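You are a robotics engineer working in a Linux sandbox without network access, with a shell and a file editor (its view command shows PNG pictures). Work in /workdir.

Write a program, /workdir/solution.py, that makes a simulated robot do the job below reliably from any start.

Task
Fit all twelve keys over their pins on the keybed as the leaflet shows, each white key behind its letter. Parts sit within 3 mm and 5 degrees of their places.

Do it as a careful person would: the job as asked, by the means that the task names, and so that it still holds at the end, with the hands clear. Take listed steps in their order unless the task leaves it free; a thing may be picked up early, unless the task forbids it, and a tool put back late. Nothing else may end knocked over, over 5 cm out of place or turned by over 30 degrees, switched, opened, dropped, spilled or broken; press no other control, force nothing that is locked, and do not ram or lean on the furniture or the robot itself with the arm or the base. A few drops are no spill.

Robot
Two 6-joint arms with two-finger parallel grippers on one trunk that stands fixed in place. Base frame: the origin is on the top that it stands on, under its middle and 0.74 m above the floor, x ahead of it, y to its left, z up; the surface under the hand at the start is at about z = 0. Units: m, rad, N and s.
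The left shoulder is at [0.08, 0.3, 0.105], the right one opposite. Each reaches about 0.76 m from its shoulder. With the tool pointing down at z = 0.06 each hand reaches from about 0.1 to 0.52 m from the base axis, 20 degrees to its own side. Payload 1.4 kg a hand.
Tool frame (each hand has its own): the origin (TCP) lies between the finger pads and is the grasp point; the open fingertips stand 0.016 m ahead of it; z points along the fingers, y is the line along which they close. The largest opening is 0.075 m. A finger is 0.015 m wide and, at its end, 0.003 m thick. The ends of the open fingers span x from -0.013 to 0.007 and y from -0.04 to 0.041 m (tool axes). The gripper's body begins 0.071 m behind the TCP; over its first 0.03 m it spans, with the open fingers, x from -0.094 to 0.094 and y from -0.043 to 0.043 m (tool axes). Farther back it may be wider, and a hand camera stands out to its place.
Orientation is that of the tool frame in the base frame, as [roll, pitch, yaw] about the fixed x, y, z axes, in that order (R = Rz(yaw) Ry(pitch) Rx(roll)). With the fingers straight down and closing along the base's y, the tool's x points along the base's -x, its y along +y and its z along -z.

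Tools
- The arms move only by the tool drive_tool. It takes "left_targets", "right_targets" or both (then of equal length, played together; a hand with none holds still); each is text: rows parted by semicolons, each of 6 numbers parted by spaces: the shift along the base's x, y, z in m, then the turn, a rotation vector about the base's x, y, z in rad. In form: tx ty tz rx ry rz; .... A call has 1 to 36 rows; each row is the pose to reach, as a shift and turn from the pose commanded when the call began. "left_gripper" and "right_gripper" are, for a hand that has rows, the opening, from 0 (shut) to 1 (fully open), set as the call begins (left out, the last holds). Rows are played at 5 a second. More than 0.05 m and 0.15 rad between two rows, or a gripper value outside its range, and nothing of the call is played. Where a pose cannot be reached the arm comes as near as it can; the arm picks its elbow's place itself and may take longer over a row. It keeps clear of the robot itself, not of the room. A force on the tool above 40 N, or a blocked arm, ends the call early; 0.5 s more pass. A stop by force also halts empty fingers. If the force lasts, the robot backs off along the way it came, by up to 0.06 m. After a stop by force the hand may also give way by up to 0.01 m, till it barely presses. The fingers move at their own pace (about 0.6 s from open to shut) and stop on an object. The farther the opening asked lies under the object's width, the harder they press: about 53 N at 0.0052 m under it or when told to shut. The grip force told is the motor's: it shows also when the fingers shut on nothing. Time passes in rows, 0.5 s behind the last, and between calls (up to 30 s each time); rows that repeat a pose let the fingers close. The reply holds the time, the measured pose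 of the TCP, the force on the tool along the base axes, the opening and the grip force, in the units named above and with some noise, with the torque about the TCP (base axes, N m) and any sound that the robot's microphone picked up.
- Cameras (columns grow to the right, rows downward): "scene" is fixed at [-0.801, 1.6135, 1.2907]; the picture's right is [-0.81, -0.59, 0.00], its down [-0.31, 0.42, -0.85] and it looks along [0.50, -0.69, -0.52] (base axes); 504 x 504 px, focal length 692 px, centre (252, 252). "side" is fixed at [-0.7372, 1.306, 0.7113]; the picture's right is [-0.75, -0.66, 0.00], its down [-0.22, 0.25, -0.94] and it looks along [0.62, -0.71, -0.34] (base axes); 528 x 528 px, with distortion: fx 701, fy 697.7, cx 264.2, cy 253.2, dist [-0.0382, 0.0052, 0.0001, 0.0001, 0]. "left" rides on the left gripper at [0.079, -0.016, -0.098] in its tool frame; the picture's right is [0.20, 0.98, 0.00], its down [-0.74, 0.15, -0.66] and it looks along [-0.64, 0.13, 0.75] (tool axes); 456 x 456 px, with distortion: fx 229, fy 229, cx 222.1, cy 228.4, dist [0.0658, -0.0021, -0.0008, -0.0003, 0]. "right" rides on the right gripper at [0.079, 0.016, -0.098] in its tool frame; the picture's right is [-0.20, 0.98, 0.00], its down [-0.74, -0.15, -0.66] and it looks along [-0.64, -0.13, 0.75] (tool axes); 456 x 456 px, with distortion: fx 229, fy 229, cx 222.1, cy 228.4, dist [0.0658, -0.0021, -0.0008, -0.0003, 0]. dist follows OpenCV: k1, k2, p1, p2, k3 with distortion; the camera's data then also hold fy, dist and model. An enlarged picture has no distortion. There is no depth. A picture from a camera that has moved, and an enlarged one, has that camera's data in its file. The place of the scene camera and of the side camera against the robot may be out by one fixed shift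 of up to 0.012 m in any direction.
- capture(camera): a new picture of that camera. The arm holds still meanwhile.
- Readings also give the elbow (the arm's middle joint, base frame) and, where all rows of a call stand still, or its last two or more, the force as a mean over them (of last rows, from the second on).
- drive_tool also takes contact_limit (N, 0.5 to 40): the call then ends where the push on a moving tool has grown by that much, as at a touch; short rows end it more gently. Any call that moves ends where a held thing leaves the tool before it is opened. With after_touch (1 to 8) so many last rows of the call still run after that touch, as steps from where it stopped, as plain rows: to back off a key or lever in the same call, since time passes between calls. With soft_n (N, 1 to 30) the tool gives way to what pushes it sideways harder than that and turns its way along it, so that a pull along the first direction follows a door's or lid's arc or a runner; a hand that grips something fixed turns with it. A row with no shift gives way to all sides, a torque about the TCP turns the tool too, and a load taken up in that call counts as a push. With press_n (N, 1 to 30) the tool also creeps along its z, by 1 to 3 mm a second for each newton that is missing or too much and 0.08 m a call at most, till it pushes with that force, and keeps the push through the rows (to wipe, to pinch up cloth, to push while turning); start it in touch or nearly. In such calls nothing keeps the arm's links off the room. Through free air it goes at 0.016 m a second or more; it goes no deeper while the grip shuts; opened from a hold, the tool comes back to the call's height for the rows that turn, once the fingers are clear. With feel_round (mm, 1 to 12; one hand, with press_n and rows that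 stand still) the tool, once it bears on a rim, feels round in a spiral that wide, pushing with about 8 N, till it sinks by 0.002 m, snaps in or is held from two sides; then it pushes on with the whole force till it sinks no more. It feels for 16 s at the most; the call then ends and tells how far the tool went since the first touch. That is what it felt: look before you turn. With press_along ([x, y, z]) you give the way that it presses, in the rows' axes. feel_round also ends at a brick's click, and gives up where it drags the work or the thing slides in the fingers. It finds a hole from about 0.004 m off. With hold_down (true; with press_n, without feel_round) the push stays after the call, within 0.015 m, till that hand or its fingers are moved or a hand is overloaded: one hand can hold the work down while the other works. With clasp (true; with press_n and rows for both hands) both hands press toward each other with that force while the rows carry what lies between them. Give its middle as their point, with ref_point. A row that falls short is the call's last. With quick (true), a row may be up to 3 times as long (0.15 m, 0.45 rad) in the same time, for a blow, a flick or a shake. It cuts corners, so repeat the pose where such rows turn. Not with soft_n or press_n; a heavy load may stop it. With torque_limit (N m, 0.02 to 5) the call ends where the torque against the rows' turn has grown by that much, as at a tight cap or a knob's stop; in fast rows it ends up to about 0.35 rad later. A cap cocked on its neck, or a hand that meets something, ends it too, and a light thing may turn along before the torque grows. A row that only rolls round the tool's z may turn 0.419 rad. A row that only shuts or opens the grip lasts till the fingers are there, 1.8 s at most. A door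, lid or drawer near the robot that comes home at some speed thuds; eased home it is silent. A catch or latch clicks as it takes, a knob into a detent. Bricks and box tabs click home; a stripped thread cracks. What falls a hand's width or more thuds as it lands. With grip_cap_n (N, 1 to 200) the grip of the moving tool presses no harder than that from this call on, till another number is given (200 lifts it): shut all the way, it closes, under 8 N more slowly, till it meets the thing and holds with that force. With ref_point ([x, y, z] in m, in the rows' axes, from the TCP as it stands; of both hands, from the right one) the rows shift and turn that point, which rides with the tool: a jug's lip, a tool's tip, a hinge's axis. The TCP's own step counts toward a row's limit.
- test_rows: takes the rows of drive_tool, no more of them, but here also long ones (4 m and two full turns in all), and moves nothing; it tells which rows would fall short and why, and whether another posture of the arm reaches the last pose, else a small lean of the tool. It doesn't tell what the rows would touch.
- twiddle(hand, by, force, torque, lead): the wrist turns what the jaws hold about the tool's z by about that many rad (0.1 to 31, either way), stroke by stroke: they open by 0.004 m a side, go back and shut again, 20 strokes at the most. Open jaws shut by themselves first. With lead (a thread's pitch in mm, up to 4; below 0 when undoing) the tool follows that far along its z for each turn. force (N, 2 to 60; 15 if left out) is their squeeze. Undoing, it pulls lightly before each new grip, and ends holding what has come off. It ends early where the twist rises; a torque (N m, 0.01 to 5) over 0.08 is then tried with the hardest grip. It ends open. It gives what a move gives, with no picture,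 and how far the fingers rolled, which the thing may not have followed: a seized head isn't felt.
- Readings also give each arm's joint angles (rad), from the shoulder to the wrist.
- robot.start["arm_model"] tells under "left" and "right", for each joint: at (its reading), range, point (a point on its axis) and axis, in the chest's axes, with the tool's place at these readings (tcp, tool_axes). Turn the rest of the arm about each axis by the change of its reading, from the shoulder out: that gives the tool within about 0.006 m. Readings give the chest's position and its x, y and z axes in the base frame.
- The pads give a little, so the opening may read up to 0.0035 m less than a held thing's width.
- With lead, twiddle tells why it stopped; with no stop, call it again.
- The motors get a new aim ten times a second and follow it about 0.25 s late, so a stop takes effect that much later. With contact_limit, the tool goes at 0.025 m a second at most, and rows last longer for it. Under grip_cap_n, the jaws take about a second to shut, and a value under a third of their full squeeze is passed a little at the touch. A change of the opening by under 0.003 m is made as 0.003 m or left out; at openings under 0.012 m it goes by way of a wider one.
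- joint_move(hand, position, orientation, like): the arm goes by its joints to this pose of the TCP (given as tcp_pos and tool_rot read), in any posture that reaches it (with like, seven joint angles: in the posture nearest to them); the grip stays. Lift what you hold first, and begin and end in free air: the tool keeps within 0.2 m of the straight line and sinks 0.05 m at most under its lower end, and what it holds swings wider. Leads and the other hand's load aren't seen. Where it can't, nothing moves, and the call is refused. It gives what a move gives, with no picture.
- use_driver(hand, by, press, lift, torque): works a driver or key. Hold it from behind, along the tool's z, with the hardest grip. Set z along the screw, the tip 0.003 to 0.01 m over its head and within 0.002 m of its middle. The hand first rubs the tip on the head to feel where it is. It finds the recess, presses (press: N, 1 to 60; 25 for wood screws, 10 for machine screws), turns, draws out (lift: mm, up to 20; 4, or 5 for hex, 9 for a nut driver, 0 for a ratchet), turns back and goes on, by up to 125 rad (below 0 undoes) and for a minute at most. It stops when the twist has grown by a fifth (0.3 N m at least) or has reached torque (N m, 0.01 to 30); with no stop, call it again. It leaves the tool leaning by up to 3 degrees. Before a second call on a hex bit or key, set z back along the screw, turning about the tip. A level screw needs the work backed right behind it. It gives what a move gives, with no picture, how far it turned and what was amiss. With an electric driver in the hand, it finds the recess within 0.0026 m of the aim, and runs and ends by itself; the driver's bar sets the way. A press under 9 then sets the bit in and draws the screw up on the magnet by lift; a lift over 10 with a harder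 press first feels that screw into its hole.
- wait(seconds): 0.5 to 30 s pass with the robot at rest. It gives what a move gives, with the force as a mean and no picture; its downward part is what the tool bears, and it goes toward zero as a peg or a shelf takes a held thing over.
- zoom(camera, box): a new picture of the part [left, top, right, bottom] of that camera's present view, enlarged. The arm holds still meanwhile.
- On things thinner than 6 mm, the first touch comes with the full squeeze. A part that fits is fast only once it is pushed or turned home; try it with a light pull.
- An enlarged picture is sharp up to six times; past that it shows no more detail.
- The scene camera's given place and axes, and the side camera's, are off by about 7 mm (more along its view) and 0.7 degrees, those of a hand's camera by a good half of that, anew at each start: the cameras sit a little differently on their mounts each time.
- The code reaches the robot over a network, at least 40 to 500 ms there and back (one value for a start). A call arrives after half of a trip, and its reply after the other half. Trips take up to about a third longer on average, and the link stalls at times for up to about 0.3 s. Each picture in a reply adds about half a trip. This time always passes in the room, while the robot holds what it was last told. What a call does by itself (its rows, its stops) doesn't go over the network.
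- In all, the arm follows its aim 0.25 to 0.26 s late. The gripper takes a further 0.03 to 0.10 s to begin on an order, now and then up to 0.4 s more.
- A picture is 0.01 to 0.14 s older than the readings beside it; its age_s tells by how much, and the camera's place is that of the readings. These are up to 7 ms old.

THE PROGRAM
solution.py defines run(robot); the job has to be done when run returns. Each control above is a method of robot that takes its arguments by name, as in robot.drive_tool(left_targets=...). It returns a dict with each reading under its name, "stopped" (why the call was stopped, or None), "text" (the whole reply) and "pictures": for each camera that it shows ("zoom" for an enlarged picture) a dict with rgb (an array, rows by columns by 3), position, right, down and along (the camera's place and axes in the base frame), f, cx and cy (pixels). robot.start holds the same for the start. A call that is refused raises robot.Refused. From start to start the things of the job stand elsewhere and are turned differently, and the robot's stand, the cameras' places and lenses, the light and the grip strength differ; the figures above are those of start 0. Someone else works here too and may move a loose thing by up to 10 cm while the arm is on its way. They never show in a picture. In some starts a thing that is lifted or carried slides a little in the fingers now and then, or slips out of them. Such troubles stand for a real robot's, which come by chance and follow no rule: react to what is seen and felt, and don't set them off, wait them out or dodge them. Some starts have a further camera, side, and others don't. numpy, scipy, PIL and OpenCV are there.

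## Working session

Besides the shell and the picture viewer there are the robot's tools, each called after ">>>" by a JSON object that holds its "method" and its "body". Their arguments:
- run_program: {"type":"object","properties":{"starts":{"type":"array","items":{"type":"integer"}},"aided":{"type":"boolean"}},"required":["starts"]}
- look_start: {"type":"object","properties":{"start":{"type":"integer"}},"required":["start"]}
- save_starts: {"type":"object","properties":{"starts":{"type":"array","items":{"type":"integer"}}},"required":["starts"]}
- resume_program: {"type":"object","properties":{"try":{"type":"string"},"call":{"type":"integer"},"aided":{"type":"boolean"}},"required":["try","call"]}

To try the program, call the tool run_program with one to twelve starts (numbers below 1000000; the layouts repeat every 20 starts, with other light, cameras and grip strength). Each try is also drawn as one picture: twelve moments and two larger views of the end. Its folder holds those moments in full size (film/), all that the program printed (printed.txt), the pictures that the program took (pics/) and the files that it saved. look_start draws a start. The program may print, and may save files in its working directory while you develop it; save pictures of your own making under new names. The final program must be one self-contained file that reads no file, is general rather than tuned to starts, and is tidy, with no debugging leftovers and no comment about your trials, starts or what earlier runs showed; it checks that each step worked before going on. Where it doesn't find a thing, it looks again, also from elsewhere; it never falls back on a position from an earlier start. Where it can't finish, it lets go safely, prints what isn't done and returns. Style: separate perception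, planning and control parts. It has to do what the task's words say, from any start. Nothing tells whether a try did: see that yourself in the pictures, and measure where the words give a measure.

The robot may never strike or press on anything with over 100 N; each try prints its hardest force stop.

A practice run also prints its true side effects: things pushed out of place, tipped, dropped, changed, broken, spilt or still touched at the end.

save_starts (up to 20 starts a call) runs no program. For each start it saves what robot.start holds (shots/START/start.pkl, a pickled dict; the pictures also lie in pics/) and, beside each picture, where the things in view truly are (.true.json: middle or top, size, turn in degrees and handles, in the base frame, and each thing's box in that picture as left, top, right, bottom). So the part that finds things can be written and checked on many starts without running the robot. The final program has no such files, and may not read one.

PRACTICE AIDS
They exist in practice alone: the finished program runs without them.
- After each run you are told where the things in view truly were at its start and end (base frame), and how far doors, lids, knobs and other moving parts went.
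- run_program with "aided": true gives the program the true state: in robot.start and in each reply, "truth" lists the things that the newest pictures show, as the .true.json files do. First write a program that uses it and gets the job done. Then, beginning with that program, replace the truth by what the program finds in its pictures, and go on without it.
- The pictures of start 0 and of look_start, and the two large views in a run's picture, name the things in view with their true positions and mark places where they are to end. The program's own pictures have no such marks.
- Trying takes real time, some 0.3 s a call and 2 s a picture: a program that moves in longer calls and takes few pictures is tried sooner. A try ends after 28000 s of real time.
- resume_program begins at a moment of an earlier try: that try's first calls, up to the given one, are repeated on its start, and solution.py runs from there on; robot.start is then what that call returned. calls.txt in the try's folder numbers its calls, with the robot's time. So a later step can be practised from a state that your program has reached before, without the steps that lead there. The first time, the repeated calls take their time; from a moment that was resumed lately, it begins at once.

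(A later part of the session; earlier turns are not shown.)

```bash
cd /workdir; wc -l src/*.py; cat src/a_base.py
```

```text
  245 src/a_base.py
  590 src/b_see.py
  151 src/c_plan.py
  103 src/d_control.py
  192 src/e_job.py
   53 src/z_debug.py
 1334 total
"""Fit the twelve keys of a piano kit over the pins of its keybed.

The hand cameras find the keybed and the keys by matching box models to the edges in their pictures. Every
such match also corrects the arm's own idea of where it is. A key is taken from above, aligned over its pins by
sight, lowered, let go and looked at again. A key that the placing hand can't reach is first laid down for it by
the other hand.

Lengths are in mm and angles in rad. Poses are 4 x 4 matrices. The world frame has the base's axes and its z = 0
on top of the kit board. A twist is a shift followed by a rotation vector.
"""
from dataclasses import dataclass, field, replace
from itertools import product

import cv2
import numpy as np
from scipy.spatial.transform import Rotation

# ======================================================================================================================
# Geometry
# ======================================================================================================================

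DEG = np.pi / 180


def pose(shift=(0, 0, 0), turn=(0, 0, 0)):
    """The pose with this origin and this rotation, given as a vector or a matrix."""
    turn = np.array(turn, float)
    result = np.eye(4)
    result[:3, :3] = turn if turn.ndim == 2 else cv2.Rodrigues(turn)[0]
    result[:3, 3] = shift
    return result


def nearest_rotation(axes):
    return Rotation.from_matrix(np.transpose(axes)).as_matrix()


def flat(x, y, yaw, z=0.0):
    return pose((x, y, z), (0, 0, yaw))


def inverse(frame):
    return pose(-frame[:3, :3].T @ frame[:3, 3], frame[:3, :3].T)


def apply(frame, points):
    return np.asarray(points, float) @ frame[:3, :3].T + frame[:3, 3]


def from_twist(twist):
    return pose(twist[:3], twist[3:])


def to_twist(frame):
    return np.r_[frame[:3, 3], Rotation.from_matrix(frame[:3, :3]).as_rotvec()]


def difference(goal, start):
    """The shift and the turn from one pose to another, both along the outer frame's axes."""
    return to_twist(pose(goal[:3, 3] - start[:3, 3], goal[:3, :3] @ start[:3, :3].T))


def moved(frame, step):
    return pose(frame[:3, 3] + step[:3], from_twist(step)[:3, :3] @ frame[:3, :3])


def raised(frame, height):
    return pose((0, 0, height)) @ frame


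def between(start, goal, share):
    return moved(start, share * difference(goal, start))


def heading(frame):
    return np.arctan2(frame[1, 0], frame[0, 0])


def adjoint(frame):
    """The matrix that takes a twist in this frame's axes to the outer frame's."""
    turn = frame[:3, :3]
    return np.block([[turn, np.cross(frame[:3, 3], turn.T).T], [np.zeros((3, 3)), turn]])


def unit(vectors):
    return vectors / np.maximum(np.linalg.norm(vectors, axis=-1, keepdims=True), 1e-9)


def spread(shift, degrees):
    """The covariance of a twist whose parts are uncertain by so many mm and degrees."""
    return np.diag(np.r_[np.ones(3) * shift, np.ones(3) * degrees * DEG] ** 2)


def grid(low, high, spacing):
    """The middles of the cells, about this wide, that fill a box."""
    counts = [max(1, round((b - a) / spacing)) for a, b in zip(low, high)]
    axes = [a + (b - a) * (np.arange(n) + 0.5) / n for a, b, n in zip(low, high, counts)]
    return np.stack(np.meshgrid(*axes, indexing="ij"), -1).reshape(-1, len(axes))


def enter_boxes(low, high, origins, directions):
    """For each ray and box, how far along the ray it enters the box; infinite where it misses."""
    rate = 1 / np.where(np.abs(directions) < 1e-9, 1e-9, directions)[:, None]
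    first, second = (low - origins[:, None]) * rate, (high - origins[:, None]) * rate
    near, far = np.minimum(first, second).max(2), np.maximum(first, second).min(2)
    return np.where((near < far) & (near > 0), near, np.inf)


class Chain:
    """An arm's kinematics as its readings tell them."""

    def __init__(self, start, side):
        model = start["arm_model"][side]
        self.used = [index for index, axis in enumerate(model["axis"]) if any(axis)]
        chest = pose(np.array(start["chest position"]) * 1000, nearest_rotation(start["chest axes"]))
        self.rest = np.array(model["at"])[self.used]
        self.limits = np.array(model["range"])[self.used]
        self.axes = unit(np.array(model["axis"])[self.used] @ chest[:3, :3].T)
        self.points = apply(chest, np.array(model["point"])[self.used] * 1000)
        self.rest_tool = chest @ pose(np.array(model["tcp"]) * 1000, nearest_rotation(model["tool_axes"]))

    def forward(self, angles):
        """The tool's pose, and its shift and turn for a unit turn of each joint."""
        frame, axes, points = np.eye(4), [], []
        for axis, point, angle in zip(self.axes, self.points, angles - self.rest):
            axes.append(frame[:3, :3] @ axis)
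            points.append(apply(frame, point))
            frame = frame @ pose(point, axis * angle) @ pose(-point)
        frame = frame @ self.rest_tool
        return frame, np.c_[np.cross(axes, frame[:3, 3] - np.array(points)), axes].T

    def solve(self, goal):
        """The joint angles, in the arm's usual posture, that put the tool at the goal; None if it is too far."""
        angles = self.rest.copy()
        wanted, present = goal[:2, 3] - self.points[0, :2], self.rest_tool[:2, 3] - self.points[0, :2]
        angles[0] += self.axes[0, 2] * (np.arctan2(*wanted[::-1]) - np.arctan2(*present[::-1]))
        for _ in range(20):
            frame, slopes = self.forward(angles)
            step = np.linalg.lstsq(slopes, difference(goal, frame), rcond=None)[0]
            if np.abs(step).max() < 1e-5:
                return angles
            angles += step * min(1.0, 0.5 / np.abs(step).max())
        return None

    def margin(self, angles):
        """How far the joints are from their ends."""
        return -1.0 if angles is None else min((angles - self.limits[:, 0]).min(), (self.limits[:, 1] - angles).min())


# ======================================================================================================================
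# The kit and the gripper
# ======================================================================================================================

BOARD, FELT, IVORY, SHADED_IVORY, WOOD, EBONY, UNSEEN, OTHER = range(8)
COLOURS = np.array([(65, 98, 150), (105, 44, 56), (200, 228, 252), (135, 155, 176), (130, 126, 100), (24, 30, 42)], float)
BOARD_THICKNESS = 12.0


class Shape:
    """Painted boxes, each as (x range, y range, z range, paint, edge radius), and points along their edges."""

    def __init__(self, boxes):
        ranges = np.array([box[:3] for box in boxes], float)
        self.low, self.high = ranges[:, :, 0], ranges[:, :, 1]
        self.paint = np.array([box[3] for box in boxes])
        self.bounds = self.low.min(0), self.high.max(0)
        self.size = self.bounds[1] - self.bounds[0]
        self.centre = np.mean(self.bounds, 0)
        self.corners = np.array([corner for box in ranges for corner in product(*box)])
        edges = []
        for index, (low, high, box) in enumerate(zip(self.low, self.high, boxes)):
            for axis, signs in product(range(3), product((-1, 1), repeat=2)):
                outward = np.insert(np.array(signs, float), axis, 0)
                length = high[axis] - low[axis]
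                count = round(length / np.clip(length / 8, 2.0, 4.0))
                for share in (np.arange(count) + 0.5) / max(count, 1):
                    point = np.where(outward > 0, high, low)
                    point[axis] = low[axis] + share * length
                    edges.append((point, np.eye(3)[axis], outward, box[4], index))
        self.edge, self.tangent, self.outward, self.radius, self.edge_box = map(np.array, zip(*edges))

    def cast(self, origins, directions):
        """How far along each ray the shape is met, and at which box."""
        distance, box = np.full(len(directions), np.inf), np.zeros(len(directions), int)
        near = np.isfinite(enter_boxes(*self.bounds, origins, directions)[:, 0])
        entries = enter_boxes(self.low, self.high, origins[near], directions[near])
        distance[near], box[near] = entries.min(1), entries.argmin(1)
        return distance, box


# A key's frame: the origin is under the middle of its front end, x points to its rear and z up.
TAIL_OFFSETS = {"C": 5.05, "D": 0.0, "E": -5.05, "F": 5.05, "G": 1.7, "A": -1.7, "B": -5.05}
BLACK = "black"
LETTER_AREA = (4.0, -9.5), (28.0, 9.5)


def white_key(offset):
    head, tail = (-11.2, 11.2), (offset - 6.1, offset + 6.1)
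    return Shape([((0.01, 46.7), head, (19.1, 19.6), IVORY, 0), ((46.7, 134.8), tail, (19.1, 19.6), IVORY, 0),
                  ((0, 0.9), head, (0, 19.59), SHADED_IVORY, 0), ((0.9, 46.7), head, (0, 19.1), WOOD, 0),
                  ((46.7, 134.8), tail, (0, 19.1), WOOD, 0), ((134.8, 165), tail, (0, 18), WOOD, 0.2)])


KEY_SHAPES = {letter: white_key(offset) for letter, offset in TAIL_OFFSETS.items()}
KEY_SHAPES[BLACK] = Shape([((5.5, 85.8), (-5.2, 5.2), (17.9, 31.6), EBONY, 0.5),
                           ((1, 5.5), (-5.2, 5.2), (17.9, 21.5), EBONY, 0),
                           ((0, 116), (-5.55, 5.55), (0, 17.9), WOOD, 0)])

# The keybed's frame: the origin is under its middle, x points away from the lettered slip and z up.
KEYBED_SHAPE = Shape([((-100.7, 100.9), (-104, 104), (0, 15.8), EBONY, 1.2),
                      ((-101, 101), (84.2, 104), (15.8, 35.6), FELT, 2.8),
                      ((-101, 101), (-104, -84.2), (15.8, 35.6), FELT, 2.8),
                      ((-101, -79.1), (-84.2, 84.2), (15.8, 27.7), FELT, 0.7),
                      ((91.1, 101.2), (-84.2, 84.2), (15.8, 34), FELT, 2.5),
                      ((-64, -46), (-84.2, 84.2), (15.8, 21.9), FELT, 0.4),
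                      ((-21, -3), (-84.2, 84.2), (15.8, 21.9), FELT, 0.4),
                      ((64.1, 82.1), (-84.2, 84.2), (15.8, 21.9), FELT, 0.4)])
GRIP_PLACES = {True: 45.0, False: 66.0}
PIN_LENGTH = 10.7
HOLES = {kind: np.array([(21.6, 0, 0), (150, offset, 0)]) for kind, offset in TAIL_OFFSETS.items()}
HOLES[BLACK] = np.array([(15.6, 0, 0), (101, 0, 0)])


@dataclass(eq=False)
class Seat:
    name: str
    kind: str
    pose: np.ndarray


# In the leaflet's order: the white keys from C to B, then the black ones.
SEATS = [Seat(letter, letter, pose((-76.5, (3 - place) * 23.5, 22))) for place, letter in enumerate("CDEFGAB")]
SEATS += [Seat(letter + " sharp", BLACK, pose((-27.5, side, 22)))
          for letter, side in zip("CDFGA", (61.2, 32.8, -8.4, -35.25, -62.1))]

# The outline of the finger on the tool's +y side when shut, from its knuckle round the tip to its far edge.
FINGER = np.array([(5.6, 22.9, -47.9), (5.55, 7.7, -11.6), (5.4, 2.8, 16.1), (5.6, 0.1, 16.1), (-5.85, -0.1, 15.0),
                   (-53.3, 1.75, -31.7)])
FINGERTIP = 16.0
FULL_OPENING = 75.0
POINTING_DOWN = pose(turn=np.diag([-1.0, 1.0, -1.0]))
```

```bash
cd /workdir; cat src/b_see.py | sed -n 1,420p
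```

```text
# ======================================================================================================================
# Perception
# ======================================================================================================================

# How far a body may be from where it is believed to be, in its own axes.
FIXED = spread(0.01, 0.002)
ON_BOARD = spread((15, 15, 0.05), (0.03, 0.03, 6))
ON_PINS = spread((0.4, 0.3, 0.3), (0.4, 0.15, 0.15))
OVER_PINS = spread((1, 0.7, 6), (0.7, 4, 0.4))
IN_FINGERS = spread((4, 0.3, 3), (0.4, 4, 0.25))
ANYWHERE = spread(10, 10)


@dataclass(eq=False)
class Body:
    """The keybed or a key. The pose of a held key is the one in the frame of its hand's camera."""
    kind: str
    pose: np.ndarray
    slack: np.ndarray
    seat: Seat = None
    held: bool = False

    @property
    def shape(self):
        return KEY_SHAPES.get(self.kind, KEYBED_SHAPE)

    @property
    def centre(self):
        return apply(self.pose, self.shape.centre)


def cast(shapes, poses, origins, directions):
    """For each ray: how far along it something is met, which of the shapes that is (-1: none), and its box."""
    origins = np.broadcast_to(origins, directions.shape)
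    distance, which, box = np.full(len(directions), np.inf), np.full(len(directions), -1), np.zeros(len(directions), int)
    for index, (shape, frame) in enumerate(zip(shapes, poses)):
        reach, part = shape.cast(apply(inverse(frame), origins), directions @ frame[:3, :3])
        nearer = reach < distance
        distance[nearer], which[nearer], box[nearer] = reach[nearer], index, part[nearer]
    return distance, which, box


def cast_down(shapes, poses, spots):
    """Like cast, for rays that come straight down on these places, but with the heights at which they end."""
    above, down = np.c_[spots[:, :2], np.full(len(spots), 200.0)], np.tile((0.0, 0.0, -1.0), (len(spots), 1))
    distance, which, box = cast(shapes, poses, above, down)
    return 200 - np.minimum(distance, 200), which, box


def finger_outlines(opening):
    return [(FINGER + (0, opening / 2, 0)) * (1, side, 1) for side in (1, -1)]


class Picture:
    """A picture from a hand camera, with its colours balanced on the board. Points are given in the camera's frame."""

    def __init__(self, shot):
        self.rgb = np.array(shot["rgb"], np.float32)
        board = self.rgb[(self.rgb[..., 2] > 1.4 * self.rgb[..., 0]) & (self.rgb[..., 2] > 60)]
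        if len(board) > 2000:
            self.rgb *= np.float32(COLOURS[BOARD] / np.median(board, axis=0))
        self.focal = np.array([shot["f"], shot.get("fy", shot["f"])])
        self.middle = np.array([shot["cx"], shot["cy"]]) - 0.5
        self.distortion = shot.get("dist", np.zeros(5))
        self.hidden = np.zeros(self.rgb.shape[:2], bool)

    def project(self, points):
        k1, k2, p1, p2, k3 = self.distortion
        depth = np.maximum(points[..., 2], 1e-3)
        x, y = np.clip(points[..., 0] / depth, -9, 9), np.clip(points[..., 1] / depth, -9, 9)
        r = np.minimum(x * x + y * y, 4)
        gain = 1 + r * (k1 + r * (k2 + r * k3))
        bent = [x * gain + 2 * p1 * x * y + p2 * (r + 2 * x * x), y * gain + p1 * (r + 2 * y * y) + 2 * p2 * x * y]
        return np.stack(bent, -1) * self.focal + self.middle

    def sample(self, pixels):
        pixels = pixels.astype(np.float32)
        return cv2.remap(self.rgb, pixels[..., 0], pixels[..., 1], cv2.INTER_CUBIC, borderMode=cv2.BORDER_REPLICATE)

    def lookup(self, image, points, outside):
        """The values of an image of this picture's size at these points."""
        column, row = np.moveaxis(np.rint(self.project(points)).astype(int), -1, 0)
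        rows, columns = self.hidden.shape
        inside = (points[..., 2] > 10) & (column > 3) & (row > 3) & (column < columns - 4) & (row < rows - 4)
        return np.where(inside, image[row.clip(0, rows - 1), column.clip(0, columns - 1)], outside)

    def shows(self, points):
        return ~self.lookup(self.hidden, points, True)

    def hide_gripper(self, mount, opening):
        """Leave out of all later use what the fingers and the gripper's body cover."""
        mask = np.zeros(self.hidden.shape, np.uint8)
        parts = [list(product((6, 20), (-70, 0, 70), (-56, -85)))]
        for outline in finger_outlines(opening):
            base = [outline[0] * (1, 1.06, 1.25), outline[0] * (1, 1.06, 1), outline[3] - (0, 0, 75)]
            parts += [outline[1:], np.vstack([outline[[0, 1, 5]], base])]
        for part in parts:
            pixels = self.project(apply(inverse(mount), part))
            cv2.fillConvexPoly(mask, cv2.convexHull(np.rint(pixels).astype(np.int32)), 1)
        mask[len(mask) * 3 // 4:] = 1
        self.hidden = cv2.dilate(mask, cv2.getStructuringElement(cv2.MORPH_ELLIPSE, (7, 7))) > 0

    def paints(self):
        """The paint that each pixel seems to show."""
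        red, green, blue = np.moveaxis(cv2.GaussianBlur(self.rgb, (0, 0), 0.7), -1, 0)
        dark = np.uint8((blue < 48) | ((blue < 100) & (red > 0.49 * blue) & (red < blue)))
        tests = {UNSEEN: self.hidden,
                 FELT: (red > 1.55 * green) & (red > 35),
                 WOOD: (red > blue) & (red > 35),
                 IVORY: (red > 120) & (red > 0.7 * blue),
                 EBONY: cv2.morphologyEx(dark, cv2.MORPH_OPEN, np.ones((5, 5), np.uint8)) > 0,
                 BOARD: red < 0.52 * blue}
        return np.select(list(tests.values()), list(tests), OTHER).astype(np.uint8)

    def find_edges(self, points, tangents, outward, contrasts, reach):
        """Search across each expected edge, this many pixels either way, for a step of colour as in contrasts."""
        pixels = self.project(points)
        along = unit(self.project(points + 0.1 * tangents) - pixels)
        across = along[:, ::-1] * (1, -1)
        across *= np.sign(((self.project(points + 0.1 * outward) - pixels) * across).sum(1))[:, None]
        steps = np.arange(-reach - 4, reach + 4.1, 0.5)
        line = pixels[:, None] + steps[:, None] * across[:, None]
        profile = sum(self.sample(line + side * along[:, None]) for side in (-1.2, 0, 1.2)) / 3
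        taps = np.arange(-3, 3.1, 0.5)
        kernel = taps * np.exp(-taps ** 2 / 2)
        signal = (profile * unit(contrasts)[:, None]).sum(2)
        slope = cv2.filter2D(signal, -1, kernel[None] / kernel[taps > 0].sum(), borderType=cv2.BORDER_REPLICATE)
        before, peak, after = slope[:, 7:-9], slope[:, 8:-8], slope[:, 9:-7]
        strength = np.linalg.norm(contrasts, axis=1)[:, None]
        is_peak = (peak >= before) & (peak > after) & (peak > np.maximum(0.05 * strength, 5))
        merit = is_peak * np.minimum(peak, 0.5 * strength) * np.exp(-0.5 * (steps[8:-8] / reach) ** 2)
        best = np.arange(len(points)), merit.argmax(1)
        bend = np.minimum(before[best] - 2 * peak[best] + after[best], -1e-6)
        offset = steps[8:-8][best[1]] + 0.25 * (before[best] - after[best]) / bend
        # Blur makes the brighter side of an edge look a little wider than it is.
        inner, middle, outer = (profile[best[0], best[1] + index].mean(1) for index in (4, 8, 12))
        offset += 0.16 * np.clip((outer - inner) / (middle + 10), -1.5, 1.5)
        return Edges(self, pixels + offset[:, None] * across, across, is_peak[best])


@dataclass
class Edges:
    """Where a picture shows the edges that were searched for."""
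    picture: Picture
    pixels: np.ndarray
    across: np.ndarray
    found: np.ndarray

    def misses(self, points):
        miss = ((self.picture.project(points) - self.pixels) * self.across).sum(1)
        return np.where(self.found, miss, 1e3)

    def equations(self, points, tolerance):
        """The points' misses in pixels and their slopes against a twist in the camera's frame, weighted robustly."""
        miss = self.misses(points)
        slope = np.stack([(self.misses(points + 0.05 * axis) - miss) / 0.05 for axis in np.eye(3)], 1)
        weight = self.found / (1 + (miss / tolerance) ** 2) / max(1.0, tolerance)
        return weight * miss, weight[:, None] * np.c_[slope, np.cross(points, slope)]


def find_mount(views, mount):
    """The camera's pose on the tool, from the fingers' outline in (picture, opening) views, and how well it fits."""
    nominal, counts = mount, (16, 10, 2, 5, 12)
    information = np.linalg.inv(spread(4, 0.25))
    outlines = []
    for picture, opening in views:
        rows = [(start + share * (end - start), unit(end - start), side)
                for outline, side in zip(finger_outlines(opening), (1, -1))
                for start, end, count in zip(outline, outline[1:], counts)
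                for share in np.linspace(0.15, 0.6 if end[0] < -20 else 0.85, count)]
        outlines.append((picture, *map(np.array, zip(*rows))))
    for reach in (20, 14, 10, 7, 5, 3, 2, 2):
        searches = []
        for picture, points, tangents, sides in outlines:
            points, tangents = apply(inverse(mount), points), tangents @ mount[:3, :3]
            outward = unit(np.cross(points, tangents)) * sides[:, None]
            contrasts = np.tile((-25.0, 5.0, 40.0), (len(points), 1))
            searches.append(picture.find_edges(points, tangents, outward, contrasts, reach))
        for _ in range(3):
            parts = [edges.equations(apply(inverse(mount), outline[1]), max(0.5, reach / 2))
                     for edges, outline in zip(searches, outlines)]
            miss, slope = map(np.concatenate, zip(*parts))
            pull = slope.T @ miss - information @ to_twist(inverse(nominal) @ mount)
            mount = mount @ from_twist(np.linalg.solve(slope.T @ slope + information, pull))
    hits = [np.abs(edges.misses(apply(inverse(mount), outline[1]))) < 0.8 for edges, outline in zip(searches, outlines)]
    return mount, np.mean(np.any(hits, axis=0))


@dataclass
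class Match:
    """What a picture says about the camera's pose and the bodies in view."""
    camera: np.ndarray
    covariance: np.ndarray
    poses: dict
    support: dict = field(default_factory=dict)  # the share of a body's expected edges that are there
    evidence: dict = field(default_factory=dict)  # how many edge points were expected

    def confirms(self, body):
        return self.evidence.get(body, 0) >= 25 and self.support[body] >= 0.6

    def denies(self, body):
        return self.evidence.get(body, 0) >= 40 and self.support[body] < 0.4


def expected_edges(picture, shapes, poses):
    """For shapes at these poses in the camera's frame: the edge points that should show, with their colour steps."""
    parts = []
    for index, (shape, frame) in enumerate(zip(shapes, poses)):
        sight = shape.edge - inverse(frame)[:3, 3]
        outward = unit(np.cross(sight, shape.tangent))
        outward *= np.sign((outward * shape.outward).sum(1))[:, None]
        rounded = shape.edge + (outward - shape.outward) * shape.radius[:, None]
        keep = (sight * shape.outward < 0).any(1) & picture.shows(apply(frame, shape.edge))
        turn = frame[:3, :3].T
        parts.append((np.full(keep.sum(), index), rounded[keep], apply(frame, shape.edge[keep]),
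                      shape.tangent[keep] @ turn, outward[keep] @ turn, shape.edge_box[keep]))
    owner, local, points, tangents, outward, box = map(np.concatenate, zip(*parts))
    pixel = outward * points[:, 2:] / picture.focal[0]
    rays = np.concatenate([points + step * pixel for step in (-2.5, -0.8, 0.8, 2.5, -0.1, 0.1)])
    distance, which, part = (values.reshape(6, -1) for values in cast(shapes, poses, np.zeros(3), rays))
    paints = np.full(which.shape, BOARD)
    for index, shape in enumerate(shapes):
        paints[which == index] = shape.paint[part[which == index]]
    steps = np.diff(COLOURS[paints[:4]], axis=0)
    # The step that is searched for is made blind to the steps that lie close beside it.
    beside = steps[[0, 2]].transpose(1, 0, 2)
    overlap = np.linalg.solve(beside @ beside.transpose(0, 2, 1) + 100 * np.eye(2), beside @ steps[1][..., None])
    contrasts = steps[1] - (overlap * beside).sum(1)
    keep = (which[4] == owner) & (part[4] == box) & (distance[5] > 0.99) & (np.linalg.norm(contrasts, axis=1) > 45)
    keep &= ((paints[4] == paints[1]) | (paints[5] == paints[2])) & ~np.isin(paints[1:3], (IVORY, SHADED_IVORY)).all(0)
    return owner[keep], local[keep], tangents[keep], outward[keep], contrasts[keep]


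def match(picture, camera, covariance, bodies, reach, start=None):
    """Move the camera and the bodies, each within its uncertainty, till the models' edges lie on the picture's.

    The start may give other poses than the believed ones to begin with; the camera's stands under None.
    """
    priors = [camera] + [body.pose for body in bodies]
    frames = [(start or {}).get(body, prior) for body, prior in zip([None] + bodies, priors)]
    information = np.zeros((6 * len(frames),) * 2)
    for index, block in enumerate([covariance] + [body.slack for body in bodies]):
        information[6 * index:6 * index + 6, 6 * index:6 * index + 6] = np.linalg.inv(block)

    def in_camera():
        return [frame if body.held else inverse(frames[0]) @ frame for body, frame in zip(bodies, frames[1:])]

    def placed(owner, local):
        poses = np.array(in_camera())[owner]
        return (poses[:, :3, :3] @ local[..., None])[..., 0] + poses[:, :3, 3]

    normal = information
    for width in [width for width in (26, 19, 13, 8, 5, 3) if width <= reach] + [2]:
        owner, local, tangents, outward, contrasts = expected_edges(picture, [b.shape for b in bodies], in_camera())
        if not len(owner):
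            return Match(camera, covariance, dict(zip(bodies, priors[1:])))
        edges = picture.find_edges(placed(owner, local), tangents, outward, contrasts, width)
        for tolerance in (width, width / 1.5, width / 2.5, width / 3):
            miss, slope = edges.equations(placed(owner, local), tolerance)
            slopes = np.zeros((len(miss), len(information)))
            for index, (body, frame) in enumerate(zip(bodies, in_camera())):
                own = owner == index
                slopes[own, :6] = 0 if body.held else -slope[own]
                slopes[own, 6 * index + 6:6 * index + 12] = slope[own] @ adjoint(frame)
            drift = np.concatenate([to_twist(inverse(prior) @ frame) for prior, frame in zip(priors, frames)])
            normal = slopes.T @ slopes + information
            step = -np.linalg.solve(normal, slopes.T @ miss + information @ drift)
            frames = [frame @ from_twist(twist) for frame, twist in zip(frames, step.reshape(-1, 6))]
    result = Match(frames[0], np.linalg.inv(normal)[:6, :6], dict(zip(bodies, frames[1:])))
    hit = np.abs(edges.misses(placed(owner, local))) < 1.2
    for index, (body, frame) in enumerate(zip(bodies, in_camera())):
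        lengthwise = np.abs(tangents @ frame[:3, 0]) > 0.5
        groups = [hit[(owner == index) & (lengthwise == kind)] for kind in (True, False)]
        result.support[body] = min((group.sum() + 1.5) / (len(group) + 2) for group in groups)
        result.evidence[body] = sum(map(len, groups))
    return result


def rematch(picture, camera, covariance, bodies, seen, doubtful):
    """A better match, if starting from elsewhere gives one, for a body whose edges were only partly found."""
    if seen.evidence.get(doubtful, 0) < 40 or seen.support[doubtful] > 0.8:
        return seen
    if doubtful.kind == "keybed":
        starts = [({None: pose(sign * 9 * axis) @ camera}, 13) for axis in np.eye(3) for sign in (1, -1)]
    else:
        changes = [pose((shift, 0, 0)) for shift in (0, 4, -4, 8, -8, 12, -12)]
        if doubtful.seat:
            front, rear = HOLES[doubtful.kind][:, 0]
            changes = [pose((front, 0, first), (0, (first - second) / (rear - front), 0)) @ pose((-front, 0, 0))
                       for first, second in product((0, PIN_LENGTH / 2, PIN_LENGTH), repeat=2)]
        elif doubtful.held:
            pivot = pose((GRIP_PLACES[doubtful.kind == BLACK], 0, doubtful.shape.size[2] - 5))
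            changes += [pivot @ pose((0, 0, drop), (0, pitch * DEG, 0)) @ inverse(pivot)
                        for drop, pitch in product((0, -4), (0, 5, -5, 11, -11, 18, -18))]
        starts = [({None: seen.camera, **seen.poses, doubtful: doubtful.pose @ change}, 5) for change in changes]
    for start, reach in starts:
        other = match(picture, camera, covariance, bodies, reach, start)
        if other.evidence.get(doubtful, 0) >= 40 and other.support[doubtful] > seen.support[doubtful]:
            seen = other
        if seen.support[doubtful] > 0.85:
            break
    return seen


class Template:
    """A key, lying on one of its sides, as spots of each paint that it shows from above and a ring of spots around."""
    SPACING, COUNT = 3.0, 29

    def __init__(self, kind, rest=np.eye(4)):
        shape = KEY_SHAPES[kind]
        corners = apply(rest, shape.corners)
        spots = grid(corners.min(0)[:2] - 3 * self.SPACING, corners.max(0)[:2] + 3 * self.SPACING, self.SPACING)
        height, which, box = cast_down([shape], [rest], spots)
        inside = which == 0
        gaps = np.linalg.norm(spots[:, None] - spots[inside], axis=2)
        nearest = np.nonzero(inside)[0][gaps.argmin(1)]
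        paint, height = shape.paint[box[nearest]], np.rint(height[nearest])
        groups = [np.nonzero(inside & (paint == own))[0] for own in (WOOD, IVORY, EBONY)]
        groups.append(np.nonzero(np.abs(gaps.min(1) - 2 * self.SPACING) < self.SPACING / 2)[0])
        used = np.concatenate([group[np.linspace(0, len(group) - 1, self.COUNT).astype(int)]
                               for group in groups if len(group) > 20])
        rear = spots[inside & (spots[:, 0] > shape.size[0] - 14)].mean(0)
        self.spots, self.inside, self.paint, self.height = spots[used] - rear, inside[used], paint[used], height[used]
        self.kind, self.rest, self.rear_height = kind, pose(np.r_[-rear, 0]) @ rest, height[groups[0][-1]]


TEMPLATES = [Template(kind) for kind in ("C", "D", "E", BLACK)]


class TopView:
    """The paints of a picture, without the known bodies, laid out on level planes over the board."""
    CELL, SPAN, MARGIN = 2.0, 560.0, 90

    def __init__(self, picture, camera, known=()):
        self.picture, self.camera, self.planes = picture, camera, {}
        self.paints = picture.paints()
        for body in known:
            frame = body.pose if body.held else inverse(camera) @ body.pose
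            for corners in apply(frame, body.shape.corners).reshape(-1, 8, 3):
                if corners[:, 2].min() > 20:
                    cv2.fillConvexPoly(self.paints, cv2.convexHull(np.int32(np.rint(picture.project(corners)))), OTHER)
        self.origin = camera[:2, 3] + camera[:2, 2] * 150 - self.SPAN / 2
        self.cells = np.moveaxis(np.mgrid[0:self.SPAN:self.CELL, 0:self.SPAN:self.CELL], 0, -1) + self.origin

    def plane(self, height):
        if height not in self.planes:
            points = apply(inverse(self.camera), np.insert(self.cells, 2, height, axis=2))
            paints = self.picture.lookup(self.paints, points, UNSEEN)
            self.planes[height] = np.pad(paints, self.MARGIN, constant_values=UNSEEN)
        return self.planes[height]

    def place(self, cells):
        return self.origin + (np.array(cells) - self.MARGIN) * self.CELL

    def felt_patches(self):
        """The flat pose of each patch of felt that is about as large as the keybed."""
        count, labels = cv2.connectedComponents(np.uint8(self.plane(28.0) == FELT))
        boxes = [cv2.minAreaRect(np.argwhere(labels == label)) for label in range(1, count)]
        return [flat(*self.place(middle), angle * DEG) for middle, sides, angle in boxes
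                if np.abs(np.array(sides) * self.CELL / KEYBED_SHAPE.size[:2] - 1).max() < 0.35]

    def candidates(self, template):
        """Poses on the board, each with a score, at which the picture has the template's paints."""
        places = np.argwhere(self.plane(template.rear_height) == WOOD)
        places = places[np.linalg.norm(self.place(places) - self.camera[:2, 3], axis=1) < 1.35 * self.camera[2, 3]]
        places = places[::len(places) // 3000 + 1]
        floor = np.isin(self.plane(0.0), (BOARD, OTHER))
        fits = np.array([self.plane(height) == paint if inside else floor | np.isin(self.plane(height), (BOARD, OTHER))
                         for inside, paint, height in zip(template.inside, template.paint, template.height)])
        strides, scored = np.array([len(floor), 1]), []
        for yaw in np.arange(0, 360, 3) * DEG:
            offsets = np.rint(template.spots @ flat(0, 0, yaw)[:2, :2].T / self.CELL).astype(int)
            hits = fits.ravel()[(places @ strides)[:, None] + offsets @ strides + np.arange(len(fits)) * floor.size]
            shares = hits.reshape(len(places), len(fits) // template.COUNT, template.COUNT).mean(2)
            scores = (shares.min(1) + 2 * shares.mean(1)) / 3
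            scored += [(scores[i], *self.place(places[i]), yaw) for i in np.argsort(-scores)[:60] if scores[i] > 0.7]
        chosen = []
        for score, x, y, yaw in sorted(scored, reverse=True):
            if all(np.hypot(x - other[1], y - other[2]) > 20 for other in chosen):
                chosen.append((score, x, y, yaw))
        return [(score, flat(x, y, yaw) @ template.rest) for score, x, y, yaw in chosen]


def glyph(ink):
    """The inked part of an image at a standard size, for comparing letters."""
    rows, columns = np.nonzero(ink > 0.5)
    ink = ink[rows.min():rows.max() + 1, columns.min():columns.max() + 1]
    ink = cv2.GaussianBlur(cv2.resize(np.float32(ink), (20, 26), interpolation=cv2.INTER_AREA), (0, 0), 1.0)
    return unit(ink.ravel() - ink.mean())


GLYPHS = {letter: glyph(cv2.putText(np.zeros((120, 120), np.uint8), letter, (20, 100), cv2.FONT_HERSHEY_SIMPLEX, 3, 1, 9))
          for letter in TAIL_OFFSETS}


def read_letter(picture, frame):
    """How well each letter fits the head of a white key at this pose in the camera's frame; None if it can't be read."""
    (front, right), (rear, left) = LETTER_AREA
    spots = np.moveaxis(np.mgrid[rear:front:-0.25, left:right:-0.25], 0, -1)
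    points = apply(frame, np.insert(spots, 2, KEY_SHAPES["D"].size[2], axis=2))
    if picture.shows(points).mean() < 0.97:
        return None
    grey = picture.sample(picture.project(points)).mean(2)
    dark, light = np.percentile(grey, (4, 70))
    ink = np.clip((light - grey) / max(light - dark, 1), 0, 1)
    _, labels, stats, middles = cv2.connectedComponentsWithStats(np.uint8(ink > 0.5))
    central = np.abs(middles / ink.shape[::-1] - 0.5).max(1) < 0.3
    wanted = [label for label in np.nonzero(central & (stats[:, cv2.CC_STAT_AREA] > 60))[0] if label]
    if dark > 0.75 * light or not wanted:
        return None
    seen = glyph(ink * cv2.dilate(np.uint8(np.isin(labels, wanted)), np.ones((7, 7), np.uint8)))
    return {letter: float(seen @ sample) for letter, sample in GLYPHS.items()}


class Calibration:
    """A running estimate of where an arm's tool and camera truly are for given joint readings.

    Its state is the base's shift, the six joint offsets, and a twist at the tool that fades as the arm moves on.
    """
    PASSING = spread(1.2, 0.25)
```

```bash
cd /workdir; cat src/b_see.py | sed -n 420,600p; cat src/c_plan.py
```

```text
    PASSING = spread(1.2, 0.25)

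    def __init__(self, chain, mount):
        self.chain, self.mount = chain, mount
        self.state = np.r_[0, 0, -BOARD_THICKNESS, np.zeros(12)]
        self.covariance = np.diag(np.r_[20, 20, 5, np.array([3, 1.5, 1.5, 3, 3, 3]) * DEG, np.zeros(6)] ** 2)
        self.covariance[9:, 9:] = self.PASSING
        self.last_angles = chain.rest
        self.anchored = False

    def tool(self, angles, state=None):
        state = self.state if state is None else state
        return pose(state[:3]) @ self.chain.forward(angles + state[3:9])[0] @ from_twist(state[9:])

    def angles(self, tool):
        """The joint readings at which the tool is truly at this pose, or None."""
        angles = self.chain.solve(pose(-self.state[:3]) @ tool @ inverse(from_twist(self.state[9:])))
        return None if angles is None else angles - self.state[3:9]

    def predict(self, angles):
        """The camera's pose at these joint readings, and its covariance."""
        keep = 0.8 * np.exp(-np.linalg.norm(angles - self.last_angles) / 0.3)
        fade = np.r_[np.ones(9), np.full(6, keep)]
        self.state, self.last_angles = self.state * fade, angles
        self.covariance *= np.outer(fade, fade)
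        self.covariance[9:, 9:] += (1 - keep ** 2) * self.PASSING
        camera, slopes = self.linearised()
        return camera, slopes @ self.covariance @ slopes.T

    def linearised(self):
        camera = self.tool(self.last_angles) @ self.mount
        nudged = [self.tool(self.last_angles, self.state + nudge) @ self.mount for nudge in np.eye(15) * 1e-5]
        return camera, np.array([to_twist(inverse(camera) @ other) / 1e-5 for other in nudged]).T

    def correct(self, seen):
        """Take over what a match says about the camera whose pose was last predicted."""
        for _ in range(3):
            camera, slopes = self.linearised()
            expected = slopes @ self.covariance @ slopes.T
            gain = self.covariance @ slopes.T @ np.linalg.inv(expected)
            self.state = self.state + gain @ to_twist(inverse(camera) @ seen.camera)
        self.covariance -= gain @ (expected - seen.covariance) @ gain.T
        self.anchored = True


class Scene:
    """Where the keybed and the keys are believed to be."""

    def __init__(self):
        self.keybed = None
        self.keys = []
        self.ground = np.zeros((0, 2), np.float32)

    def resting(self, without=None):
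        return [body for body in [self.keybed] + self.keys if body not in (None, without) and not body.held]

    def loose(self, kind):
        return [key for key in self.keys if key.kind == kind and key.seat is None and not key.held]

    def occupant(self, seat):
        return next((key for key in self.keys if key.seat is seat), None)

    def place_of(self, seat):
        return self.keybed.pose @ seat.pose

    def on_board(self, points):
        """Whether these points lie over the part of the board on which things have been seen to rest."""
        return all(cv2.pointPolygonTest(self.ground, (x, y), True) > -25 for x, y in points[[0, -1], :2])

    def heights(self, spots, without=None):
        """The height of whatever lies at these places."""
        bodies = self.resting(without)
        return cast_down([body.shape for body in bodies], [body.pose for body in bodies], spots)[0]

    def update(self, picture, calibration, angles, load=None, focus=None, explore=False):
        """Bring the scene and the arm's calibration in line with a new picture, and return the match."""
        camera, covariance = calibration.predict(angles)
        loads = [load] if load else []
        seen = Match(camera, covariance, {})
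        if calibration.anchored:
            seen = match(picture, camera, covariance, self.resting() + loads, 13)
            seen = rematch(picture, camera, covariance, self.resting() + loads, seen, self.keybed)
        if not calibration.anchored or seen.denies(self.keybed):
            start = self.locate_keybed(picture, camera, covariance, calibration.anchored)
            if start is None:
                return seen
            seen = match(picture, camera, covariance, self.resting() + loads, 13, {None: start})
        seen = rematch(picture, camera, covariance, self.resting() + loads, seen, load or focus)
        gone = [key for key in self.resting() if key is not self.keybed and key.seat is None and seen.denies(key)]
        self.keys = [key for key in self.keys if key not in gone]
        if explore or gone:
            self.admit(self.new_keys(picture, seen, loads))
            seen = match(picture, camera, covariance, self.resting() + loads, 3, {None: seen.camera, **seen.poses})
        if any(seen.confirms(body) for body in self.resting()) and not seen.denies(self.keybed):
            calibration.correct(seen)
            for key in self.keys:
                if key.seat is None and seen.confirms(key):
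                    key.pose = seen.poses[key]
            if explore:
                corners = [apply(body.pose, body.shape.corners)[:, :2] for body in self.resting()]
                self.ground = cv2.convexHull(np.float32(np.vstack([self.ground] + corners)))[:, 0]
        return seen

    def locate_keybed(self, picture, camera, covariance, trusted):
        """Search the picture for the keybed, and return the camera's pose or None.

        A trusted camera tells where the keybed has got to; otherwise the keybed tells where the camera is.
        """
        found = []
        for patch, quarter in product(TopView(picture, camera).felt_patches(), range(4)):
            guess = Body("keybed", patch @ flat(0, 0, quarter * np.pi / 2), ON_BOARD)
            seen = match(picture, camera, covariance, [guess], 26)
            if seen.confirms(guess) and seen.evidence[guess] > 250:
                found.append((seen.support[guess], seen.poses[guess], seen.camera))
        if not found:
            return None
        _, frame, camera = max(found, key=lambda entry: entry[0])
        level = flat(*frame[:2, 3], heading(frame))
        if self.keybed is None:
            self.keybed = Body("keybed", level, FIXED)
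        elif trusted:
            self.keybed.pose = level
            for key in self.keys:
                key.pose = self.place_of(key.seat) if key.seat else key.pose
        return self.keybed.pose @ inverse(frame) @ camera

    def new_keys(self, picture, seen, loads):
        """The keys that lie on the board in a matched picture and are not known to be there."""
        known = [replace(body, pose=seen.poses[body]) for body in self.resting() + loads]
        view = TopView(picture, seen.camera, known)
        guesses = [(score, Body(template.kind, frame, ON_BOARD))
                   for template in TEMPLATES for score, frame in view.candidates(template)]
        new = []
        for _, key in sorted(guesses, key=lambda guess: -guess[0]):
            if not any(overlap(key, other) for other in known + new if not other.held):
                new.append(key)
        for reach in (13, 8):
            if new:
                fitted = match(picture, seen.camera, seen.covariance, known + new, reach)
                for key in new:
                    key.pose = fitted.poses[key]
                    key.kind = key.kind if key.kind == BLACK else identify(picture, inverse(fitted.camera) @ key.pose)
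                new = [key for key in new if key.kind]
        return [key for key in new if fitted.support[key] >= 0.7 and fitted.evidence[key] >= 60]

    def admit(self, new):
        """Take in keys that have just been found. They stand for the loose ones that were seen longest ago."""
        for key in new:
            same = [other for other in self.keys if other.kind == key.kind]
            if len(same) >= sum(seat.kind == key.kind for seat in SEATS):
                stale = [other for other in self.loose(key.kind) if other not in new]
                if not stale:
                    continue
                self.keys.remove(min(stale, key=lambda other: np.linalg.norm(other.centre - key.centre)))
            self.keys.append(key)


def overlap(key, other):
    """Whether a good part of a key's length would lie within another body."""
    spine = np.outer(np.linspace(0, 1, 20), (key.shape.size[0], 0, 0)) + (0, 0, 9)
    spine = apply(inverse(other.pose) @ key.pose, spine)
    low, high = other.shape.bounds
    return ((spine > low - 3) & (spine < high + 3))[:, :2].all(1).mean() > 0.25


def identify(picture, frame):
    """The letter on a white key at this pose in the camera's frame; None if it isn't clear."""
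    ranked = sorted(((score, letter) for letter, score in (read_letter(picture, frame) or {}).items()), reverse=True)
    return ranked[0][1] if ranked and ranked[0][0] > max(0.7, ranked[1][0] + 0.05) else None


# ======================================================================================================================
# Planning
# ======================================================================================================================

LOOSE_HEIGHT = KEY_SHAPES[BLACK].size[2]
HEADROOM = 10.0
JOINT_RESERVE = 0.08


class Setback(Exception):
    """A step didn't work out."""


def grasp_for(kind, bite, pitch, reverse=False):
    """The tool's pose in a key's frame: the fingertips reach down its sides by the bite and lean by the pitch."""
    spot = (GRIP_PLACES[kind == BLACK], TAIL_OFFSETS.get(kind, 0.0), KEY_SHAPES[kind].size[2] - bite)
    return (pose(spot, (0, 0, np.pi * reverse)) @ pose(turn=(0, -pitch, 0)) @ POINTING_DOWN
            @ pose((-FINGER[2, 0], 0, -FINGERTIP)))


def fingertips(opening):
    """Points under the ends of the fingers, in the tool's frame."""
    sides = np.outer((1, -1), opening / 2 + np.array([0.5, 2.0, 4.0])).ravel()
    return np.array([(x, y, z) for x, z in FINGER[[2, 4]][:, [0, 2]] for y in sides])


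def finger_room(scene, tool, opening, key):
    """How far the fingers of a tool at this pose are above whatever lies beside the key."""
    tips = apply(tool, fingertips(opening))
    return (tips[:, 2] - scene.heights(tips, key)).min()


def bite_for(scene, seat):
    """How deep a key can be gripped if it is to go well down its pins before the fingers meet its neighbours."""
    room = finger_room(scene, scene.place_of(seat) @ grasp_for(seat.kind, 0, 0), 20, scene.occupant(seat))
    return float(np.clip(room + 1.5, 5.5, 10))


def lift_needed(scene, tool, carried):
    """How far a tool must be raised for its fingers, and a key (kind, pose in the tool) in them, to clear all nearby."""
    points = fingertips(30)
    if carried:
        kind, in_tool = carried
        points = np.vstack([points, apply(in_tool, np.outer(np.linspace(0, 1, 8), (KEY_SHAPES[kind].size[0], 0, 0)))])
    points = apply(tool, points)
    floor = np.full(len(points), LOOSE_HEIGHT)
    for body in scene.resting():
        low, high = body.shape.bounds
        local = apply(inverse(body.pose), points * (1, 1, 0) + (0, 0, body.centre[2]))
        near = ((local > low - 25) & (local < high + 25)).all(1)
        floor[near] = np.maximum(floor[near], apply(body.pose, body.shape.corners)[:, 2].max())
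    return max(0.0, (floor + HEADROOM - points[:, 2]).max())


def above(scene, tool, carried=None):
    return raised(tool, lift_needed(scene, tool, carried))


def route(scene, calibration, start, goal, carried):
    """Tool poses along a straight line, turning as the joints would, and raised where something is in the way."""
    ends = [calibration.angles(end) for end in (start, goal)]
    if ends[0] is None or ends[1] is None:
        raise Setback("a place is out of reach")
    turn = np.abs((ends[1] - ends[0])[[0, 5]]).sum() / 2 + np.linalg.norm(difference(goal, start)[3:]) / 2
    count = 1 + int(max(np.linalg.norm(goal[:3, 3] - start[:3, 3]) / 20, turn / 0.08))
    path = [pose(between(start, goal, share)[:3, 3], calibration.tool(ends[0] + share * (ends[1] - ends[0]))[:3, :3])
            for share in np.linspace(0, 1, count + 1)]
    lifts = [lift_needed(scene, tool, carried) for tool in path]
    return [raised(tool, max(lifts[max(0, index - 1):index + 2])) for index, tool in enumerate(path)]


def ease(calibration, tools):
    """The least distance of the joints from their ends at these poses of the tool."""
    return min(calibration.chain.margin(calibration.angles(tool)) for tool in tools)


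def viewpoint(calibration, spot, swing=0.0):
    """A pose within the arm's reach from which its camera looks down on a spot, turned aside by the swing."""
    outward = spot[:2] - calibration.chain.points[0, :2]
    yaw = np.clip(np.arctan2(outward[1], outward[0]) + swing, -1.7, 1.7)
    for short in np.arange(0, 400, 15):
        tool = flat(*spot[:2] - short * unit(outward), yaw, 110) @ pose(turn=(0, -6 * DEG, 0)) @ POINTING_DOWN
        if ease(calibration, [tool]) > JOINT_RESERVE:
            return tool
    raise Setback("a place can't be looked at")


@dataclass
class Transfer:
    """One hand takes a key with this grasp and brings it to its seat, or else to a stopover on the board."""
    side: str
    grasp: np.ndarray
    stopover: np.ndarray = None


def best_grasp(scene, calibration, kind, start, goal, bite, reverse):
    """The grasp with which this arm most easily takes a key from one pose to another, and its ease."""
    best = (None, -1.0)
    for pitch in np.array([8, 14, 2, 20]) * DEG:
        grasp = grasp_for(kind, bite, pitch, reverse)
        tools = [frame @ grasp for frame in (start, goal)]
        tools += [above(scene, tool, (kind, inverse(grasp))) for tool in tools]
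        value = ease(calibration, tools)
        if value > best[1]:
            best = (grasp, value)
        if value > 2 * JOINT_RESERVE:
            break
    return best


def stopovers(scene, key):
    """Free places for a key on the board round the keybed, the roomiest first."""
    length = key.shape.size[0]
    bodies = scene.resting(key)
    found = []
    for x, y, yaw in product(np.arange(-150, 51, 10), np.arange(-200, 201, 10), np.arange(-45, 46, 15) * DEG):
        frame = scene.keybed.pose @ flat(x, y, yaw) @ pose((-length / 2, 0, 0))
        spine = apply(frame, np.outer(np.linspace(0, 1, 16), (length, 0, 0)))
        if not scene.on_board(spine):
            continue
        room = np.inf
        for body in bodies:
            low, high = body.shape.bounds
            local = apply(inverse(body.pose), spine * (1, 1, 0) + (0, 0, body.centre[2]))
            room = min(room, np.linalg.norm(local - local.clip(low, high), axis=1).min())
        if room > 24:
            found.append((min(room, 34) - abs(yaw), frame))
    return [frame for _, frame in sorted(found, key=lambda entry: -entry[0])]


def plan_transfer(scene, calibrations, key, seat):
    """The next move of a key on its way to a seat."""
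    place, bite = scene.place_of(seat), bite_for(scene, seat)

    def choose(start, goal, depth, reverse=False):
        options = [(*best_grasp(scene, calibration, key.kind, start, goal, depth, reverse), side)
                   for side, calibration in calibrations.items()]
        grasp, value, side = max(options, key=lambda option: option[1])
        return Transfer(side, grasp) if value > JOINT_RESERVE else None

    direct = choose(key.pose, place, bite)
    if direct:
        return direct
    places = stopovers(scene, key)[:100]
    for reverse, stopover in product((False, True), places):
        first = choose(stopover, place, bite) and choose(key.pose, stopover, 10, reverse)
        if first:
            return replace(first, stopover=stopover)
    raise Setback(f"no hand can bring key {seat.name} to its seat")
```

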